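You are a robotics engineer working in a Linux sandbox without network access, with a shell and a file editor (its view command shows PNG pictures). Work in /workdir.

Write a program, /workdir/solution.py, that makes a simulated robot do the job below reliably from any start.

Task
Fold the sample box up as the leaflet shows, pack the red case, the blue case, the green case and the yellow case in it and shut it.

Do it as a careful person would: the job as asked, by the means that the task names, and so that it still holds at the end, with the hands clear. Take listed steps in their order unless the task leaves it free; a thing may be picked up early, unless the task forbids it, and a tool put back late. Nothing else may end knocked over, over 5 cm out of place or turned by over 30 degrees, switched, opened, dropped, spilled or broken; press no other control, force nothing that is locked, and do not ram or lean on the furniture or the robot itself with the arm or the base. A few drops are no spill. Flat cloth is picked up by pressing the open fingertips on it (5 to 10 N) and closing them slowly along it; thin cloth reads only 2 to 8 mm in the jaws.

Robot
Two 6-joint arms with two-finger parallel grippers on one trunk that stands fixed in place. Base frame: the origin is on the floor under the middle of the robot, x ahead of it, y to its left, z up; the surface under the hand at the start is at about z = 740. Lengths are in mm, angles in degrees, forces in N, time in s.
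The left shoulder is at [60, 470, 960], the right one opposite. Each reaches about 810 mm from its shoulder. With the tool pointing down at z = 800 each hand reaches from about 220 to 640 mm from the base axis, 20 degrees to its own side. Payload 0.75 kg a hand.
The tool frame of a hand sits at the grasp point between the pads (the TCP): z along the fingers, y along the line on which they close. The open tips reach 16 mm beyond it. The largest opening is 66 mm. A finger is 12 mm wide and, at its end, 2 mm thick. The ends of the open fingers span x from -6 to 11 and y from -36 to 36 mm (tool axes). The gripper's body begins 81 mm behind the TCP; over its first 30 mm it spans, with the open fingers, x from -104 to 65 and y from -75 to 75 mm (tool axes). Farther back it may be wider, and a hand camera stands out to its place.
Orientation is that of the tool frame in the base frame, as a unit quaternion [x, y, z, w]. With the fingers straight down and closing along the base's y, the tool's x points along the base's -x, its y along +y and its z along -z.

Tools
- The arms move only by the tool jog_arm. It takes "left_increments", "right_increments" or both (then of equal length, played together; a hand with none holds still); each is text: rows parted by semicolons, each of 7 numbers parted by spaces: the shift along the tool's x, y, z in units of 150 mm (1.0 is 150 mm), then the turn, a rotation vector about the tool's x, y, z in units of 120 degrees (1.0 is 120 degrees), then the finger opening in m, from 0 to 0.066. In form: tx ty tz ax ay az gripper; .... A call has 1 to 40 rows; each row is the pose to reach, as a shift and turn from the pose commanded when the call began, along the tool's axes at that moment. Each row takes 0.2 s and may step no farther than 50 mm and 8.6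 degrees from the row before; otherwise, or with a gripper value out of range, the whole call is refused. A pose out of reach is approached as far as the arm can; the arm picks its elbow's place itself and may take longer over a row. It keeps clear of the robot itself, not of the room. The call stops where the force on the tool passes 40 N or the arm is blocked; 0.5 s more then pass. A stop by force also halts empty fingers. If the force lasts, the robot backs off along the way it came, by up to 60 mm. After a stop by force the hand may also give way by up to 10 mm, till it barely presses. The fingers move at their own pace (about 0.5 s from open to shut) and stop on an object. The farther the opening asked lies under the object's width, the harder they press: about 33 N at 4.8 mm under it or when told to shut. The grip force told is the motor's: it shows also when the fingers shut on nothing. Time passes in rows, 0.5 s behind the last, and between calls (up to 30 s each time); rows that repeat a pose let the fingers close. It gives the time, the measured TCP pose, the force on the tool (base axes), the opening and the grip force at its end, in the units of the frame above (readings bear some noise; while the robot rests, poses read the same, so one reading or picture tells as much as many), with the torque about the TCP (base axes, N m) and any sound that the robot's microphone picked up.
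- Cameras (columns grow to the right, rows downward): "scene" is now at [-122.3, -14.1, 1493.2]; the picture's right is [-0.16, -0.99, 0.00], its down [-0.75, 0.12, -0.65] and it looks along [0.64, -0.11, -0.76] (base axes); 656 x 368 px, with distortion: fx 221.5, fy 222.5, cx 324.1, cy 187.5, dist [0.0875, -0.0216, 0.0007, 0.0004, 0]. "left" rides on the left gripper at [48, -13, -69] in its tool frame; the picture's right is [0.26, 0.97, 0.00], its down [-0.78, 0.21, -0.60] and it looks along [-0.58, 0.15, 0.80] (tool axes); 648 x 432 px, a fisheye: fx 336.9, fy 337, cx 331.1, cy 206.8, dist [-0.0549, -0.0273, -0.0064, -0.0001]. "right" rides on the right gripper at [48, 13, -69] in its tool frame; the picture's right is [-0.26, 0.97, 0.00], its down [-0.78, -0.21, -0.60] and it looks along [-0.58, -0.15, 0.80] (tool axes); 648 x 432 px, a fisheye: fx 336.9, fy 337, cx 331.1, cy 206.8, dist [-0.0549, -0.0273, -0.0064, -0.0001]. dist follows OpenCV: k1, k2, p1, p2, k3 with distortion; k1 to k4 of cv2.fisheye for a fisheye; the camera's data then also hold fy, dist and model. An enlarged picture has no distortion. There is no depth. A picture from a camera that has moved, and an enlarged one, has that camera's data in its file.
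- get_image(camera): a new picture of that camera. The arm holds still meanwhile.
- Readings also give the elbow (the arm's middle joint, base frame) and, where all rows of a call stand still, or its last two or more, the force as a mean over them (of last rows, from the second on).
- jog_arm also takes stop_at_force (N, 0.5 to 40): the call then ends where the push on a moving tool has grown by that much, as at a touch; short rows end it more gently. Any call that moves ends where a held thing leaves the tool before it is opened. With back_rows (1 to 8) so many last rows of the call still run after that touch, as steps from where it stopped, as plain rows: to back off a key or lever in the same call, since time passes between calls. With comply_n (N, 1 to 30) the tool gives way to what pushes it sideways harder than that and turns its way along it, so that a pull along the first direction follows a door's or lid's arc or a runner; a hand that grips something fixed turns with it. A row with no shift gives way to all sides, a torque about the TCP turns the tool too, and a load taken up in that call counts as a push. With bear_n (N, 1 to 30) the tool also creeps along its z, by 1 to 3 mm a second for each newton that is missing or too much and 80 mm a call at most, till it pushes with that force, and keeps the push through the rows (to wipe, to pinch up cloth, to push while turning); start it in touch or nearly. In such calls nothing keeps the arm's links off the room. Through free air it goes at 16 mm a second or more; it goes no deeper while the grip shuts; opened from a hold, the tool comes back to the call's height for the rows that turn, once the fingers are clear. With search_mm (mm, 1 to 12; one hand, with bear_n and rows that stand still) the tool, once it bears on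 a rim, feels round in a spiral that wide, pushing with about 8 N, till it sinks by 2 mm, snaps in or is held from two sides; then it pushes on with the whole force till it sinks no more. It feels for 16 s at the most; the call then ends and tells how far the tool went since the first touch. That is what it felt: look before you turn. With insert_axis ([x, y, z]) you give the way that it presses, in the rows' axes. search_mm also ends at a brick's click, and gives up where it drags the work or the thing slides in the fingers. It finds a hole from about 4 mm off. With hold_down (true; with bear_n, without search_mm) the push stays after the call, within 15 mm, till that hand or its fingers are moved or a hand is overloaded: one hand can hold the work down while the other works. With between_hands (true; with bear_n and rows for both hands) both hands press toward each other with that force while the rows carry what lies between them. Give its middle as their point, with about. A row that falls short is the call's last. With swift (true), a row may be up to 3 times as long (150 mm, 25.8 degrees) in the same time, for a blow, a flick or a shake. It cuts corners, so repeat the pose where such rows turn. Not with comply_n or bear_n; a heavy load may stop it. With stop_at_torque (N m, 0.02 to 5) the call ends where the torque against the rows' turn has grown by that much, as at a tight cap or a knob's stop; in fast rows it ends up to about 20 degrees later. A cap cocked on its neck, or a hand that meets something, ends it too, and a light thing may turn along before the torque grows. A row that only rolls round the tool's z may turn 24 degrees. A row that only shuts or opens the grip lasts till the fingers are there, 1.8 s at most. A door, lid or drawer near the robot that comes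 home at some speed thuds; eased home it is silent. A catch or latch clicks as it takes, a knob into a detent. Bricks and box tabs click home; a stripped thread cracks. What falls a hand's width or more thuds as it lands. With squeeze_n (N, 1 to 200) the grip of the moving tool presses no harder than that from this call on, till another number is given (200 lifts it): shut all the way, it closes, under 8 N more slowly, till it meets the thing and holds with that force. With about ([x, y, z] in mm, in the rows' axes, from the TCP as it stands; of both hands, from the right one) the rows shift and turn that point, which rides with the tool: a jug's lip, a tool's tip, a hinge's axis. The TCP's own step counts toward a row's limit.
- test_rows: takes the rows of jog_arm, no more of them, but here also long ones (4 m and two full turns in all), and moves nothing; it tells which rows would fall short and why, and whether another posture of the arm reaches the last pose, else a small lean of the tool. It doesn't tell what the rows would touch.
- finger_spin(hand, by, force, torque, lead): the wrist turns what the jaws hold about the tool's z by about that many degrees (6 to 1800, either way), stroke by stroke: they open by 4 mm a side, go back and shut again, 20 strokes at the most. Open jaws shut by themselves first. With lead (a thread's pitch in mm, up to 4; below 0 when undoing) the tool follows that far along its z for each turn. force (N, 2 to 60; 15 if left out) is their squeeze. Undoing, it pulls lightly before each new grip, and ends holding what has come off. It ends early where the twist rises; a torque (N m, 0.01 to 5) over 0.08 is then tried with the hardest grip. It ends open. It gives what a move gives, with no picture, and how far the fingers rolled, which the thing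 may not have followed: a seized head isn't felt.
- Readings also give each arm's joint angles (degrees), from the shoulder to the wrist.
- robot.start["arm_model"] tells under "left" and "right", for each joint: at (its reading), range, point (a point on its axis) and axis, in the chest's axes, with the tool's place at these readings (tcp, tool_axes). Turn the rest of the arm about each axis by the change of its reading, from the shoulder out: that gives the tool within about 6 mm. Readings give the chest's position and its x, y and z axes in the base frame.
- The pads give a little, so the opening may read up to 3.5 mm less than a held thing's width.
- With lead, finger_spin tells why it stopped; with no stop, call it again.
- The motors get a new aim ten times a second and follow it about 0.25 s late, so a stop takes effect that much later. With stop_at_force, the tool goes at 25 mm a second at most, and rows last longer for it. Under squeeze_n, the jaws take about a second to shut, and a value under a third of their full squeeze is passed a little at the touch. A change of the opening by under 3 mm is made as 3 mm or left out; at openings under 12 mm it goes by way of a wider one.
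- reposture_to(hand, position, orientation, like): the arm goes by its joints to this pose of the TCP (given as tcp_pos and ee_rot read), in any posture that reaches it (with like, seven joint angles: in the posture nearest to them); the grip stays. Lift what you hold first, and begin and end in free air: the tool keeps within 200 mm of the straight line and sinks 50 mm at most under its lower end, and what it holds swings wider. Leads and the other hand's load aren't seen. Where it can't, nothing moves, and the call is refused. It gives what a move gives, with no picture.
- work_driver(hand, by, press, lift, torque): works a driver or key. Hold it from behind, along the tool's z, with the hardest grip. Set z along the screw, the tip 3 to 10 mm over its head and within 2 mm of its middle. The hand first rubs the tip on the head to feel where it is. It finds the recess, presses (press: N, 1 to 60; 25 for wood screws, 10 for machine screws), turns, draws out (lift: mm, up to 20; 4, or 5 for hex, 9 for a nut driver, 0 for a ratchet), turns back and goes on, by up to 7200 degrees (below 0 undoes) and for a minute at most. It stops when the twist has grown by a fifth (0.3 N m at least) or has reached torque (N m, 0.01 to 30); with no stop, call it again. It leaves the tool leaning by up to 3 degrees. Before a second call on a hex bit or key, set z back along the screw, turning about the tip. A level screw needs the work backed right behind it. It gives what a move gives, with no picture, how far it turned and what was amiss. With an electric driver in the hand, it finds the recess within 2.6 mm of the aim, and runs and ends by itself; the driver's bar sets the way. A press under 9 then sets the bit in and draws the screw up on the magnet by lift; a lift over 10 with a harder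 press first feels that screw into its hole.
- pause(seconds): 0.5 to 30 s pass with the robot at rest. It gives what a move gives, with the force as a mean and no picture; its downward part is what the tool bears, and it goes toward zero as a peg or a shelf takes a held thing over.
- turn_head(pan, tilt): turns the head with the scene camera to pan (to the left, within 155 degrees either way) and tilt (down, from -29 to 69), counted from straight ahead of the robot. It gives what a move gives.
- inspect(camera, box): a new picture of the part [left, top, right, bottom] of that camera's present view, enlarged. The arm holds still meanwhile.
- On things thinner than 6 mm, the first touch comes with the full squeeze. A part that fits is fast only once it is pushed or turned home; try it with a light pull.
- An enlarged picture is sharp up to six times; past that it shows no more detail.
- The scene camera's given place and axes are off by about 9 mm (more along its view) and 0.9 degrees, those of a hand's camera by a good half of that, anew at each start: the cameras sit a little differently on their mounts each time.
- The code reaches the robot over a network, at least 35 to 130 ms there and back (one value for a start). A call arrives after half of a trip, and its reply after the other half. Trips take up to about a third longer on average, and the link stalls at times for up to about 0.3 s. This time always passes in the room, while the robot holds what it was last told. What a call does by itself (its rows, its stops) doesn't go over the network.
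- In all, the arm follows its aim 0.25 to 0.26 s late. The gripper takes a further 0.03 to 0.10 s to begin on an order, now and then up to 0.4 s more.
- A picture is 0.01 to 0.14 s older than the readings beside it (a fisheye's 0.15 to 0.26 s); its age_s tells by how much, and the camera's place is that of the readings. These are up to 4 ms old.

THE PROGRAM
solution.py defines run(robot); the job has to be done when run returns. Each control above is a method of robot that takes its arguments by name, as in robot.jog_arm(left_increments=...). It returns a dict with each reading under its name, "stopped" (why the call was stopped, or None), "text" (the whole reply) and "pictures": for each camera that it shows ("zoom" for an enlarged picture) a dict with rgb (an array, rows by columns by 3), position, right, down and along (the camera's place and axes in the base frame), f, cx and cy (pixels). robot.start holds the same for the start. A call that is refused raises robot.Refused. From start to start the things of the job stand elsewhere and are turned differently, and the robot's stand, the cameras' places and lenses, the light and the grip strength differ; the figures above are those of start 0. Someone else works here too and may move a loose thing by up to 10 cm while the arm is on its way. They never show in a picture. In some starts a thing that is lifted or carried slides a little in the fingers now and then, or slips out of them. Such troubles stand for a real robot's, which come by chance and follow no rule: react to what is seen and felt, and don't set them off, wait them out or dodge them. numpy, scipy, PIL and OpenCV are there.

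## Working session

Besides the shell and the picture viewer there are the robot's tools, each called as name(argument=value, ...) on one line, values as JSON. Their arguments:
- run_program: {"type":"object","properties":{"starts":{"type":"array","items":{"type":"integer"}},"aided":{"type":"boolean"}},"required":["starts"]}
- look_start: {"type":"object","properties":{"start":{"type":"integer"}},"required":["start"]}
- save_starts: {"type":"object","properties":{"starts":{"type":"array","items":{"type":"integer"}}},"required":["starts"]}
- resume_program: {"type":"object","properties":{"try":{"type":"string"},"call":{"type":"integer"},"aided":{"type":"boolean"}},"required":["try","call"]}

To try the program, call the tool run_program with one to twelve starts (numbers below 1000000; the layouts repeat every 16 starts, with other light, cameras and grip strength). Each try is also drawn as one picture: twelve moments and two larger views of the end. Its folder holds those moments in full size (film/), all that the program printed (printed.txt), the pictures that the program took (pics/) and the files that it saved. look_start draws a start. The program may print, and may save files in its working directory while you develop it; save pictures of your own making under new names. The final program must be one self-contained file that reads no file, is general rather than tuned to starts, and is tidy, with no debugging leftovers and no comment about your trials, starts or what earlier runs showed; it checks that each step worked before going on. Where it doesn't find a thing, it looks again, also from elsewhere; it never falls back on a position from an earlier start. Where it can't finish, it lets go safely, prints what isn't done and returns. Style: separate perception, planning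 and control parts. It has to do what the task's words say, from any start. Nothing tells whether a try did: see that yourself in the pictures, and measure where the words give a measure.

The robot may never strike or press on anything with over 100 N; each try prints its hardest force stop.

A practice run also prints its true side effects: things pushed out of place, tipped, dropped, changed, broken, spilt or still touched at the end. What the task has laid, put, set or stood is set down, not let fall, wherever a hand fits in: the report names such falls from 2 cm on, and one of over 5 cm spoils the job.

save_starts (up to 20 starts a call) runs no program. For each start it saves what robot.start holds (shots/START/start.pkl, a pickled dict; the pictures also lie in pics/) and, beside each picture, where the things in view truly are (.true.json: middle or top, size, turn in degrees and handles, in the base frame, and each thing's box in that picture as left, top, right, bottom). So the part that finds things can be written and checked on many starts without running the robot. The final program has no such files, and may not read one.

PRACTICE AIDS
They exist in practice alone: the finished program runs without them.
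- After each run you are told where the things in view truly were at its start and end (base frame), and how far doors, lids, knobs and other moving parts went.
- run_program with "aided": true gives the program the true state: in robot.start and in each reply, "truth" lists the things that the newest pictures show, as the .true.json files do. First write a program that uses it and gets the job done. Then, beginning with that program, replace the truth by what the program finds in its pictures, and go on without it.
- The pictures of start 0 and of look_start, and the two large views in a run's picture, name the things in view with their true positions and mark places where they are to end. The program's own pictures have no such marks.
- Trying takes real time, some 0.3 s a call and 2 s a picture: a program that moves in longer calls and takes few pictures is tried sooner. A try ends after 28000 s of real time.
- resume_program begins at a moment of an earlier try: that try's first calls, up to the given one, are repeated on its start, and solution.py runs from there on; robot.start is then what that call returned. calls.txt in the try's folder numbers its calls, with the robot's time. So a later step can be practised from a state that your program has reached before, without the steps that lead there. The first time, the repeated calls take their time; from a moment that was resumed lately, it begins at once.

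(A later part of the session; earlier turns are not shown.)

```bash
cd /workdir; ls; wc -l src/*.py dev/*.py; cat solution.py
```

```text
dev
geo0.py
geo1.py
m1.png
m2.png
pics
rect.png
runs
s.png
shots
solution.py
src
src_old
start0
true_poses.npy
    93 src/armmodel.py
   113 src/boxmodel.py
   206 src/control.py
   108 src/geom.py
   634 src/plan.py
   453 src/skills.py
   392 src/vision.py
    22 src/work.py
    24 dev/a1.py
    21 dev/a2.py
    11 dev/a3.py
    21 dev/a4.py
    56 dev/a5.py
    15 dev/base.py
    14 dev/brief.py
    25 dev/e1.py
    21 dev/e2.py
    41 dev/e3.py
    35 dev/e4.py
    63 dev/flat.py
   116 dev/harness.py
    29 dev/kin.py
    20 dev/p1.py
     9 dev/r1.py
    20 dev/r2.py
    22 dev/r3.py
     9 dev/r4.py
    33 dev/r5.py
    16 dev/r6.py
    19 dev/s1.py
    14 dev/t1.py
    17 dev/v1.py
    23 dev/v2.py
  2715 total
import sys; sys.path.insert(0,'/workdir/dev')
from harness import *
@guarded
def run(robot):
    c=dev(restore(robot,'077_start0/cp_aim.pkl')); m=c.motion
    w,h=again(c,roll_task())
    watch('front','top','inner')
    c.do(w,'fold','stand',squeeze_n=200); checkpoint(c,'stand')
    each(c,w,'crease'); c.do(w,'back','gape'); checkpoint(c,'gape'); each(c,w,'enter'); each(c,w,'roll'); c.do(w,'swing','pinch'); checkpoint(c,'pinch')
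    each(c,w,'click',squeeze_n=12)
    c.release(w,h); c.park(); c.observe('front','top','inner')
```

```bash
cd /workdir; cat src/geom.py src/boxmodel.py
```

```text
import functools
import itertools
import re

import cv2
import numpy as np
from scipy.ndimage import map_coordinates
from scipy.spatial import cKDTree
from scipy.spatial.transform import Rotation

# ======================================================================================
# Geometry (mm, degrees; a pose is a 4 x 4 matrix)
# ======================================================================================

TABLE_Z = 740.0
UP = np.array([0.0, 0.0, 1.0])


class Failed(Exception):
    """A step of the job could not be done."""


def vec(*values):
    return np.array(values, float)


def unit(v):
    v = np.asarray(v, float)
    return v / (np.linalg.norm(v, axis=-1, keepdims=True) + 1e-12)


def sin(deg):
    return np.sin(np.radians(deg))


def cos(deg):
    return np.cos(np.radians(deg))


def heading(v):
    return float(np.degrees(np.arctan2(v[1], v[0])))


def wrap(deg, period=360.0):
    return (deg + period / 2) % period - period / 2


def pose(p=(0.0, 0.0, 0.0), R=None):
    T = np.eye(4)
    T[:3, 3] = p
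    if R is not None:
        T[:3, :3] = R
    return T


def inverse(T):
    return pose(-T[:3, :3].T @ T[:3, 3], T[:3, :3].T)


def apply(T, points):
    return np.asarray(points, float) @ T[:3, :3].T + T[:3, 3]


def turn(rotation_vector):
    return cv2.Rodrigues(np.radians(np.asarray(rotation_vector, float)))[0]


def turn_of(R):
    return np.degrees(Rotation.from_matrix(R[:3, :3]).as_rotvec())


def rx(deg):
    c, s = cos(deg), sin(deg)
    return np.array([[1, 0, 0], [0, c, -s], [0, s, c]])


def ry(deg):
    c, s = cos(deg), sin(deg)
    return np.array([[c, 0, s], [0, 1, 0], [-s, 0, c]])


def rz(deg):
    c, s = cos(deg), sin(deg)
    return np.array([[c, -s, 0], [s, c, 0], [0, 0, 1]])


def nudge(x):
    """The pose of a shift x[:3] and a rotation vector x[3:]."""
    return pose(x[:3], turn(x[3:6]))


def nudge_of(T):
    return np.r_[T[:3, 3], turn_of(T)]


def on_table(x, y, yaw):
    return pose((x, y, TABLE_Z), rz(yaw))


def blend(A, B, f):
    return pose(A[:3, 3] + f * (B[:3, 3] - A[:3, 3]),
                A[:3, :3] @ turn(f * turn_of(A[:3, :3].T @ B[:3, :3])))


def gap_between(A, B):
    """Distance and angle between two poses."""
    D = inverse(A) @ B
    return np.linalg.norm(D[:3, 3]), np.linalg.norm(turn_of(D))
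from armmodel import *

# ======================================================================================
# Model of the box. Box frame: origin under the middle of the floor, u across the blank,
# v along it toward the lid, z up. "+" and "-" name the parts at positive and negative u.
# ======================================================================================

CARD = 2.8                      # thickness
SIDE_U, WALL_V, WALL_H = 91.5, 76.6, 45.1
EAR_V, WING_U = 73.3, 87.0
TOP_V, INNER_V, INNER_END_V = -121.6, -128.3, -170.4
INNER_H = INNER_V - INNER_END_V
LID_V, FLAP_V, FLAP_END_V = 121.6, 264.7, 300.7
SLOTS = [[(s * 33, -67.5), (s * 69, -67.5), (s * 69, -72), (s * 33, -72)] for s in (1, -1)]


def mirrored(half):
    return half + [(-u, v) for u, v in reversed(half)]


def make_panels():
    """name: (parent, a point of the hinge, its axis, outline), all as in the flat blank."""
    panels = {
        "floor": (None, (0, 0), (1, 0), mirrored([(SIDE_U, -WALL_V), (SIDE_U, WALL_V)])),
        "front": ("floor", (0, -WALL_V), (-1, 0), mirrored([(93, TOP_V), (93, -80), (SIDE_U, -WALL_V)])),
        "top": ("front", (0, TOP_V), (-1, 0), mirrored([(88.5, INNER_V), (88.5, TOP_V)])),
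        "inner": ("top", (0, INNER_V), (-1, 0), mirrored(
            [(33, INNER_END_V), (35, -173.4), (66, -173.4), (68, INNER_END_V), (86, INNER_END_V), (88.5, INNER_V)])),
        "back": ("floor", (0, WALL_V), (1, 0), mirrored([(92.5, WALL_V), (92.5, LID_V)])),
        "lid": ("back", (0, LID_V), (1, 0), mirrored([(88.5, LID_V), (88.5, FLAP_V)])),
        "flap": ("lid", (0, FLAP_V), (1, 0), mirrored([(83, FLAP_V), (71, FLAP_END_V)])),
    }
    for s, tag in ((1, "+"), (-1, "-")):
        def sided(points):
            return [(s * u, v) for u, v in points[::s]]
        panels["side" + tag] = ("floor", (s * SIDE_U, 0), (0, -s), sided(
            [(SIDE_U, -EAR_V), (136.6, -EAR_V), (136.6, EAR_V), (SIDE_U, EAR_V)]))
        panels["front ear" + tag] = ("side" + tag, (0, -EAR_V), (-1, 0), sided(
            [(95.3, -EAR_V), (95.3, -131), (125, -131), (134.5, -112), (134.5, -EAR_V)]))
        panels["back ear" + tag] = ("side" + tag, (0, EAR_V), (1, 0), sided(
            [(134.5, EAR_V), (134.5, 106), (125, 125), (95.3, 125), (95.3, EAR_V)]))
        panels["wing" + tag] = ("lid", (s * WING_U, 0), (0, -s), sided(
            [(88.5, 128), (96, 129.5), (103, 134), (110, 142), (118, 154), (124.5, 167), (124.5, 242), (88.5, 256.5)]))
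    return {name: (parent, vec(*at, CARD / 2), vec(*axis, 0), np.array(outline, float))
            for name, (parent, at, axis, outline) in panels.items()}


PANELS = make_panels()
HINGES = [name for name in PANELS if name != "floor"]


def panel_poses(angles):
    """For each panel, the pose that takes its points of the flat blank to their folded places."""
    poses = {"floor": np.eye(4)}
    for name in HINGES:
        parent, at, axis, _ = PANELS[name]
        R = turn(axis * angles.get(name, 0.0))
        poses[name] = poses[parent] @ pose(at - R @ at, R)
    return poses


def inside_polygon(outline, points):
    """Which of the points (.., 2) lie within the outline."""
    x, y = points[..., 0], points[..., 1]
    inside = np.zeros(x.shape, bool)
    for (ax, ay), (bx, by) in zip(outline, np.roll(outline, -1, 0)):
        if ay != by:
            inside ^= ((ay > y) != (by > y)) & (x < ax + (y - ay) * (bx - ax) / (by - ay))
    return inside


def make_rim(step=4.0):
    """Points along the cut edges: their panel's number, place, outward normal, and their edge's number."""
    rim = []
    edge = 0
    for number, (name, (_, _, _, outline)) in enumerate(PANELS.items()):
        for loop in [outline] + ([np.array(s, float) for s in SLOTS] if name == "floor" else []):
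            for a, b in zip(loop, np.roll(loop, -1, 0)):
                length = np.linalg.norm(b - a)
                if length < 6:
                    continue
                edge += 1
                t = (b - a) / length
                n = vec(t[1], -t[0])
                if inside_polygon(loop, (a + b) / 2 + 0.3 * n) == (loop is outline):
                    n = -n
                for d in np.linspace(2, length - 2, max(2, int(length / step))):
                    p = a + d * t
                    joined = loop is outline and any(inside_polygon(o[3], p + 1.8 * n) for o in PANELS.values())
                    rim.append((number, *p, *n, edge, joined))
    rim = np.array(rim)
    return rim[:, 0].astype(int), rim[:, 1:3], rim[:, 3:5], rim[:, 5].astype(int), rim[:, 6] > 0


RIM_PANEL, RIM_AT, RIM_NORMAL, RIM_EDGE, RIM_IS_CREASE = make_rim()


def fold_points(poses, panel, points):
    stack = np.array([poses[name] for name in PANELS])[panel]
    return np.einsum("nij,nj->ni", stack[:, :3, :3], points) + stack[:, :3, 3]


def rim_points(angles):
    """Points on the edges of all panels, in the box frame."""
    return fold_points(panel_poses(angles), RIM_PANEL, np.c_[RIM_AT, np.full(len(RIM_AT), CARD / 2)])


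def distance_to_block(points, low, high):
    return np.linalg.norm(np.maximum(np.maximum(low - points, points - high), 0), axis=-1)


CASE_WIDTH, CASE_HEIGHT = 41.0, 18.0
CASE_SPOTS = {"red": (38, -25), "blue": (-38, -25), "green": (38, 28), "yellow": (-38, 28)}
```

```bash
cd /workdir; cat src/skills.py
```

```text
from plan import *

# ======================================================================================
# Skills
# ======================================================================================


class Cell:
    """The robot, and what its cameras tell."""

    def __init__(self, robot):
        self.robot = robot
        self.estimate = Estimate(robot.start)
        self.motion = Motion(robot, self.estimate)
        self.hands = self.motion.hands
        self.gains = {}
        self.room = Room(None, {})

    def solids(self):
        return [s for h in self.hands.values() for s in arm_solids(h.name, h.tool, h.width)]

    def picture(self, camera):
        return self.robot.get_image(camera=camera)["pictures"][camera]

    def zoom(self, points, margin=6):
        """An enlarged scene picture that holds these points of the base frame."""
        pixels = project(self.overview, apply(inverse(self.estimate.camera("scene", self.overview)), points))
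        size = self.overview["rgb"].shape[1::-1]
        low, high = np.clip(pixels.min(0) - margin, 0, size), np.clip(pixels.max(0) + margin, 0, size)
        return self.robot.inspect(camera="scene", box=[int(v) for v in (*low, *high)])["pictures"]["zoom"]

    def corners(self, names=PANELS):
        poses = panel_poses(self.estimate.angles)
        return np.vstack([apply(self.estimate.box @ poses[n], np.c_[PANELS[n][3], np.zeros(len(PANELS[n][3]))])
                          for n in names])

    def find_box(self):
        est = self.estimate
        self.robot.turn_head(pan=0, tilt=55)
        self.overview = self.picture("scene")
        place, match = find_blank(self.overview, est.camera("scene", self.overview), self.solids())
        est.reset(est.BOX, place, (30, 30, 5))
        zoom = self.zoom(self.corners(), 10)
        fits = []
        middle = vec(0, (FLAP_END_V + INNER_END_V) / 2, 0)
        state = est.x.copy(), est.cov.copy()
        for guess in (place, vec(*apply(on_table(*place), 2 * middle)[:2], wrap(place[2] + 180))):
            est.x, est.cov = state[0].copy(), state[1].copy()
            est.reset(est.BOX, guess, (30, 30, 5))
            fits.append((est.see_box("scene", zoom, self.solids(), (20, 14, 10, 6, 4, 3, 3)), est.x, est.cov))
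        print("blank", place, match, [int(f[0][0]) for f in fits])
        _, est.x, est.cov = max(fits, key=lambda f: f[0][0])
        self.gains["scene"] = colour_gains(zoom, est.camera("scene", zoom), est.box)
        self.first_yaw = est.x[est.BOX][2]

    def look_at_table(self):
        """Find the cases, and the first time also whatever else stands on the table."""
        picture = self.zoom(block((190, 800), (-560, 560), (TABLE_Z,)))
        camera = self.estimate.camera("scene", picture)
        clear = clear_view(picture, camera, self.solids(), 2)
        found = {colour: find_case(picture, camera, self.gains["scene"], colour, clear) for colour in CASE_SPOTS}
        self.room.cases = {colour: case for colour, case in found.items() if case is not None}
        if self.room.distances is None:
            known = [self.corners([name]) for name in PANELS]
            known += [apply(case, block((-24, 24), (-24, 24), (0, 20))) for case in self.room.cases.values()]
            self.room.distances = find_obstacles(picture, camera, clear, known)

    def see_case(self, colour, hand):
        picture = self.picture(hand)
        camera = self.estimate.camera(hand, picture)
        return find_case(picture, camera, self.gains[hand], colour, clear_view(picture, camera, self.solids(), 2),
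                         self.room.cases[colour][:2, 3])


class Hands(Cell):
    """Moves of the hands that every step is made of."""

    def note(self, *a):
        pass

    def room_at(self, hand, tool, opening, gap=12, cases=()):
        """By how many mm a hand at this pose is farther from the box, the cases and the room than it has to be."""
        points = hand_points(hand, tool, opening)
        return min(box_clearance(apply(inverse(self.estimate.box), points), self.estimate.angles) - gap,
                   self.room.clearance(np.eye(4)[None], Shadow(points - TABLE_Z * UP, lambda p: p[:, :2]))[0] - 4,
                   *(case_clearance(points, case) - 5 for case in cases))

    def travel(self, hand, tool, grip=None, height=110, **options):
        other = next(h for h in self.hands.values() if h.name != hand)
        others = arm_points(other.name, other.tool, other.width)
        opening = max(self.hands[hand].width, grip or 0)

        def room_at(T):
            return min(self.room_at(hand, T, opening), arms_apart(others, arm_points(hand, T, opening)) - 28)
        poses = find_route(hand, self.hands[hand].goal, tool, height, room_at)
        self.motion.move(hand, Way(poses[0], pace=25), *[Way(T, grip, pace=46) for T in poses[1:-1]],
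                         Way(poses[-1], grip, pace=25), free=True, **options)

    def park(self, *hands):
        for hand in hands or sorted(SIDE, key=lambda h: -self.hands[h].tip[2]):
            if gap_between(self.hands[hand].goal, park_pose(hand))[0] > 1:
                self.travel(hand, park_pose(hand))

    def retreat(self):
        """Let go and get both hands clear, wherever they were stopped."""
        for hand in self.hands.values():
            self.motion.reposture(hand.name, raised(hand.read, 8))
        for hand in self.hands.values():
            if hand.tip[2] < TABLE_Z + 110:
                opening = min(hand.width + 12, WIDE_OPEN)
                self.motion.move(hand.name, Way(hand.goal, opening, rest=3), Way(hand.goal @ pose((0, 0, -45)), pace=8))
        self.park()

    def calibrate(self, hand):
        """Look at the flat blank from several sides, to learn where the hand and its camera truly are."""
        est, s = self.estimate, SIDE[hand]
        views = [((0, 20 + 40 * s, 45), 20, 0), ((0, 30 * s, 110), 10, 60), ((0, 60 + 60 * s, 120), 15, -60),
                 ((-20, 60 + 130 * s, 90), -10, 0), ((20, 60 * s, 100), 30, 0)]
        for k, (at, lean, roll) in enumerate(views):
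            p = apply(est.box, at)
            p[0] = np.clip(p[0], 300, 440)
            poses = [tip_at(p, leaning(bearing(hand, p), lean + more, roll)) for more in (0, 10, 20, 30)]
            T = next((T for T in poses if joint_margin(hand, T) > 3 and self.room_at(hand, T, WIDE_OPEN) > 0), None)
            if T is None:
                print("skip view", k)
                continue
            self.travel(hand, T, WIDE_OPEN, height=90)
            picture = self.picture(hand)
            if hand not in self.gains:
                m = est.see_fingers(hand, picture, self.hands[hand].width)
                print("fingers", len(m), np.median(np.abs(m)))
                self.gains[hand] = colour_gains(picture, est.camera(hand, picture), est.box)
                continue
            r = est.see_box(hand, picture, self.solids(), (40, 30, 20, 12, 8, 5, 3, 3) if k < 3 else (16, 10, 6, 3, 3))
            print(hand, k, int(r[0]), r[1], est.x[est.PLAY], est.x[est.BOX])
        self.park(hand)

    def survey(self):
        for hand in SIDE:
            self.motion.reposture(hand, park_pose(hand))
        self.find_box()
        self.look_at_table()
        for hand in SIDE:
            self.calibrate(hand)
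        self.room.distances = None
        self.look_at_table()

    def approach(self, stroke):
        way = stroke.first.seen_from(self.estimate.box)
        self.travel(stroke.hand, way.tool, way.grip)

    def aim(self, stroke):
        """Look once more where the box is, and set the hand exactly at the stroke's start."""
        self.observe(hand=stroke.hand)
        self.motion.move(stroke.hand, stroke.first.seen_from(self.estimate.box), free=True)
        self.motion.settle(stroke.hand)

    def do(self, stroke, *runs, part=slice(None), **options):
        for run in runs:
            self.motion.move(stroke.hand, *[way.seen_from(self.estimate.box) for way in stroke.runs[run][part]], **options)
            self.note(stroke, run)


class Handling(Hands):
    """Moving the cases and the box."""

    def packed(self):
        """The poses in the box frame of the cases that lie well within it."""
        poses = {colour: inverse(self.estimate.box) @ case for colour, case in self.room.cases.items()}
        half = CASE_WIDTH / 2
        corners = block((-half, half), (-half, half), (0,))
        return {colour: pose(CARD * UP) @ T for colour, T in poses.items()
                if not distance_to_block(apply(T, corners)[:, :2], vec(-74, -57), vec(74, 62)).any()}

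    def carry(self, colour, targets):
        """Take a case to the first of the targets that a hand can take it to. False if there is none."""
        case = self.room.cases[colour]
        others = [T for name, T in self.room.cases.items() if name != colour]
        move = find_case_move(case, targets, lambda hand, T, opening: self.room_at(hand, T, opening, 4, others))
        if move is None:
            return False
        name, pick, put = move
        hand, back = self.hands[name], pose((0, 0, -60))
        self.travel(name, pick @ back, 62)
        seen = self.see_case(colour, name)
        if seen is not None and np.linalg.norm(seen[:2, 3] - case[:2, 3]) < 20:
            turned = wrap(heading(seen[:, 0]) - heading(case[:, 0]), 90)
            pick = on_table(*seen[:2, 3], heading(case[:, 0]) + turned) @ inverse(case) @ pick
            self.motion.move(name, Way(pick @ pose((0, 0, -28))), free=True)
            self.motion.settle(name)
            self.motion.move(name, Way(pick, pace=8))
            self.motion.move(name, Way(pick, 0, rest=6), squeeze_n=200)
            print("   grip", colour, name, hand.width, hand.tip - apply(pick, TIP))
            if abs(hand.width - CASE_WIDTH + 1) < 4:
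                self.travel(name, raised(put, 62), height=70, carrying=True)
                self.motion.move(name, Way(raised(put, 24), pace=12), free=True, carrying=True)
                self.motion.settle(name, carrying=True)
                self.motion.move(name, Way(put, force=(0, 0, -3), pace=5, rest=1), carrying=True)
                print("   put", hand.width, hand.tip - apply(put, TIP), hand.felt)
            self.motion.move(name, Way(hand.goal, min(hand.width + 12, WIDE_OPEN), rest=4), Way(raised(hand.goal, 25), pace=8))
        self.park()
        self.observe()
        return True

    def set_aside(self, colour, taken=np.zeros((0, 2))):
        """Put a case down within easy reach, out of the way of the box and of the taken points."""
        taken = np.vstack([taken, self.corners()[:, :2]])
        if not self.carry(colour, spare_places(colour, self.estimate.box, taken, self.room)):
            raise Failed(f"no hand reaches the {colour} case")

    def slide_box(self, target):
        """Press on the card and slide it."""
        est = self.estimate
        ends = np.array([est.box, target])
        choices = (task.choice(ends, self.room, 2) for task in slide_tasks(est.angles, self.packed().values()))
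        strokes = [stroke for stroke in next(filter(None, choices), ()) if stroke]
        if not strokes:
            raise Failed("no hand can slide the box")
        for stroke in strokes:
            self.approach(stroke)
            self.aim(stroke)
            self.do(stroke, "press")
        start, presses = est.box, {stroke.hand: stroke.runs["press"][0] for stroke in strokes}
        held = {name: apply(inverse(start), self.hands[name].tip) for name in presses}
        leads = {name: np.zeros(3) for name in presses}
        for _ in range(4):
            short = {name: (apply(target, held[name]) - self.hands[name].tip) * (1, 1, 0) for name in presses}
            if max(np.linalg.norm(v) for v in short.values()) < 3:
                break
            for name, v in short.items():
                leads[name] += v if leads[name].any() else 4 * unit(v)
            self.motion.run({name: [Way(pose(leads[name]) @ target @ way.tool, force=way.force, pace=12)]
                             for name, way in presses.items()})
        tips = [self.hands[name].tip for name in presses]
        marks = list(held.values())
        yaw = heading(tips[1] - tips[0]) - heading(marks[1] - marks[0]) if len(tips) > 1 else heading(start[:, 0])
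        est.x[est.BOX] = (*(tips[0] - rz(yaw) @ marks[0])[:2], wrap(yaw))
        print("   slid to", est.x[est.BOX], "for", target[:2, 3], heading(target[:, 0]), len(tips), "hands")
        self.motion.run({name: [Way(est.box @ way.tool, force=(0, 0, -4)), Way(raised(est.box @ way.tool, 15), pace=5)]
                         for name, way in presses.items()})
        self.park()
        self.observe()

    def arrange(self, task, *later):
        """The worker and the holder for a task. If need be, cases are put out of the way, and the box is
        moved to where the hands reach it, for the later tasks too."""
        for _ in range(12):
            box, angles, room = self.estimate.box, self.estimate.angles, self.room.without(self.packed())
            chosen = task.choice(box[None], room, 4)
            if chosen:
                taken = room.placed(box[None], chosen[0].shadow.low)[0]
                blockers = room.near(taken, 12)
            else:
                target = find_place(task, later, box, angles, room, self.first_yaw)
                way = np.vstack([slide_between(box, [target], f) for f in np.linspace(0.2, 1, 9)])
                rims = room.placed(way, blank_shadow(angles).low)
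                taken = np.vstack(rims)
                blockers = room.near(taken, 8) + room.near(rims[-1], 20)
            if blockers:
                self.set_aside(blockers[0], taken)
            elif chosen:
                return chosen
            else:
                self.slide_box(target)
        raise Failed("the box would not go to where the hands reach it")


class Job(Handling):
    """The steps of the leaflet. Each is tried until the pictures show it done."""

    def until(self, what, done, step, tries, hinges=()):
        for _ in range(tries):
            if done():
                return
            try:
                step()
                self.park()
            except Stopped as stop:
                print("   STOP", stop)
                self.retreat()
            self.observe(*hinges)
        if not done():
            raise Failed(what)

    def angle(self, hinge):
        return self.estimate.angles[hinge]

    def crack(self, hinge, *later):
        """Start a flap that lies flat."""
        stroke, _ = self.arrange(crack_task(hinge), *later)
        self.approach(stroke)
        self.aim(stroke)
        self.do(stroke, "press", squeeze_n=200)
        self.do(stroke, "tilt", squeeze_n=7.5)
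        self.do(stroke, "leave")

    def hold(self, holder):
        self.approach(holder)
        self.aim(holder)
        if "pinch" in holder.runs:
            self.do(holder, "reach")
            self.do(holder, "pinch", squeeze_n=15)
        self.do(holder, "press")

    def release(self, worker, holder):
        self.do(worker, "leave")
        self.park(worker.hand)
        self.do(holder, "leave")

    def fold(self, task, *later):
        """Fold a part beyond its place and keep it there a while, so that the crease sets."""
        worker, holder = self.arrange(task, *later)
        self.hold(holder)
        self.approach(worker)
        self.aim(worker)
        self.do(worker, *(run for run in ("fold", "press") if run in worker.runs))
        self.motion.pause(6)
        self.release(worker, holder)

    def fold_flap(self, hinge, *later):
        def step():
            if self.angle(hinge) < 11:
                self.crack(hinge, sweep_task(hinge, self.estimate.angles), *later)
            else:
                self.fold(sweep_task(hinge, self.estimate.angles), *later)
        self.until(f"the {hinge} is not up", lambda: self.angle(hinge) > FLAPS[hinge].enough, step, 10, [hinge])

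    def fold_ear(self, ear, *later):
        self.until(f"the {ear} is not in", lambda: self.angle(ear) > (70 if "front" in ear else 86),
                   lambda: self.fold(ear_task(ear, self.estimate.angles), *later), 4, [ear])

    def roll_front(self):
        worker, holder = self.arrange(roll_task())
        self.hold(holder)
        self.approach(worker)
        self.aim(worker)
        self.motion.clicks = 0
        self.do(worker, "fold", squeeze_n=200)
        for part in ((0, 2), (2, 4), (4, 6), (6, 7), (7, 9)):
            self.do(worker, "roll", part=slice(*part))
        self.do(worker, "swing")
        for squeeze in (7, 7.5, 9, 7, 11, 6, 13):
            if self.motion.clicks:
                break
            self.do(worker, "loosen")
            self.do(worker, "pinch", squeeze_n=squeeze)
            if self.hands[worker.hand].width < 3 * CARD + 1.1:
                self.do(worker, "click")
        self.release(worker, holder)

    def press_ridge(self):
        stroke, _ = self.arrange(Task(ridge_strokes()))
        self.approach(stroke)
        self.aim(stroke)
        self.do(stroke, "press", "leave")
        self.seated = self.motion.clicks > 0

    def fold_front(self):
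        def rolled():
            return self.angle("front") > 80 and self.angle("top") + self.angle("inner") > 165

        def step():
            if rolled():
                self.press_ridge()
            elif self.angle("front") + self.angle("top") + self.angle("inner") < 11:
                self.crack("top", roll_task())
            else:
                self.roll_front()
        self.seated = False
        self.until("the front wall is not locked", lambda: rolled() and self.seated, step, 10, ["front", "top", "inner"])

    def pack(self, colour, *later):
        def step():
            if colour not in self.room.cases:
                raise Failed(f"the {colour} case is not to be seen")
            side = "left" if (inverse(self.estimate.box) @ self.room.cases[colour])[1, 3] > 0 else "right"
            self.arrange(Task(put_strokes(colour, side)), *later)
            if not self.carry(colour, [self.estimate.box @ packed_pose(colour)]):
                self.set_aside(colour)
        self.until(f"the {colour} case is not packed", lambda: colour in self.packed(), step, 7)

    def raise_back(self):
        """Lift the lid by its flap so that a finger gets under it, and stand the back wall up with it."""
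        angles = self.estimate.angles
        clear = keeps_off([{**angles, "back": back} for back in (60, 96)], self.packed().values())
        holders = list(hold_strokes([(0, -30), (0, -10)]))
        scoop = Task(back_strokes(), holders, clear)
        if angles["back"] < 3:
            worker, holder = self.arrange(Task(lift_strokes(angles["flap"], 40), holders, clear), scoop, lid_task())
            self.hold(holder)
            self.approach(worker)
            self.aim(worker)
            self.do(worker, "pinch", "lift", squeeze_n=200)
        else:
            worker, holder = self.arrange(scoop, lid_task())
            self.hold(holder)
            self.approach(worker)
            self.aim(worker)
            self.do(worker, "fold")
            self.motion.pause(5)
        self.release(worker, holder)

    def lower_lid(self, hand):
        """Bring the lid to where the edge of its flap is just above the front wall."""
        for _ in range(5):
            self.observe("back", "lid")
            short = 71 - (self.angle("back") + self.angle("lid") - 90)
            print("   lid short", short)
            if abs(short) < 1.3:
                return
            self.motion.move(hand.name, Way(raised(hand.goal, -np.clip(1.3 * short, -6, 6)), force=hand.force, pace=2))

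    def close_lid(self):
        worker, holder = self.arrange(lid_task())
        lid, pusher = self.hands[worker.hand], self.hands[holder.hand]
        self.hold(holder)
        self.approach(worker)
        self.aim(worker)
        self.do(worker, "fold")
        self.do(holder, "off")
        self.do(worker, "low")
        self.lower_lid(lid)
        self.do(holder, "brace")
        height = lid.tip[2]
        for k in range(8):
            self.motion.move(lid.name, Way(raised(lid.goal, -4), force=(0, 0, -3), pace=2))
            self.note(worker, "tuck")
            if height - lid.tip[2] > 12:
                break
            if k >= 3:
                self.motion.move(pusher.name, Way(raised(pusher.goal, 5), force=pusher.force, pace=2))
        self.do(holder, "leave")
        self.do(worker, "press")
        self.motion.pause(3)
        self.do(worker, "leave")

    def shut_lid(self):
        def shut():
            return self.angle("back") > 82 and self.angle("back") + self.angle("lid") > 176
        self.until("the lid is not shut", shut, lambda: self.raise_back() if self.angle("back") < 25 else self.close_lid(),
                   7, ["back", "lid", "flap"])

    def steps(self):
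        sides = [crack_task("side-"), crack_task("side+")]
        front = [crack_task("top"), roll_task()]
        lid = [crack_task("wing-"), crack_task("wing+"), crack_task("flap"), lid_task()]
        return ([("side+", lambda: self.fold_flap("side+", sides[0], *front)),
                 ("side-", lambda: self.fold_flap("side-", *front))]
                + [(ear, lambda ear=ear: self.fold_ear(ear, *front)) for ear in ("back ear+", "back ear-", "front ear+", "front ear-")]
                + [("front", self.fold_front)]
                + [(colour, lambda colour=colour: self.pack(colour, *lid)) for colour in CASE_SPOTS]
                + [(hinge, lambda k=k, hinge=hinge: self.fold_flap(hinge, *lid[k + 1:])) for k, hinge in enumerate(("wing-", "wing+", "flap"))]
                + [("lid", self.shut_lid)])
```

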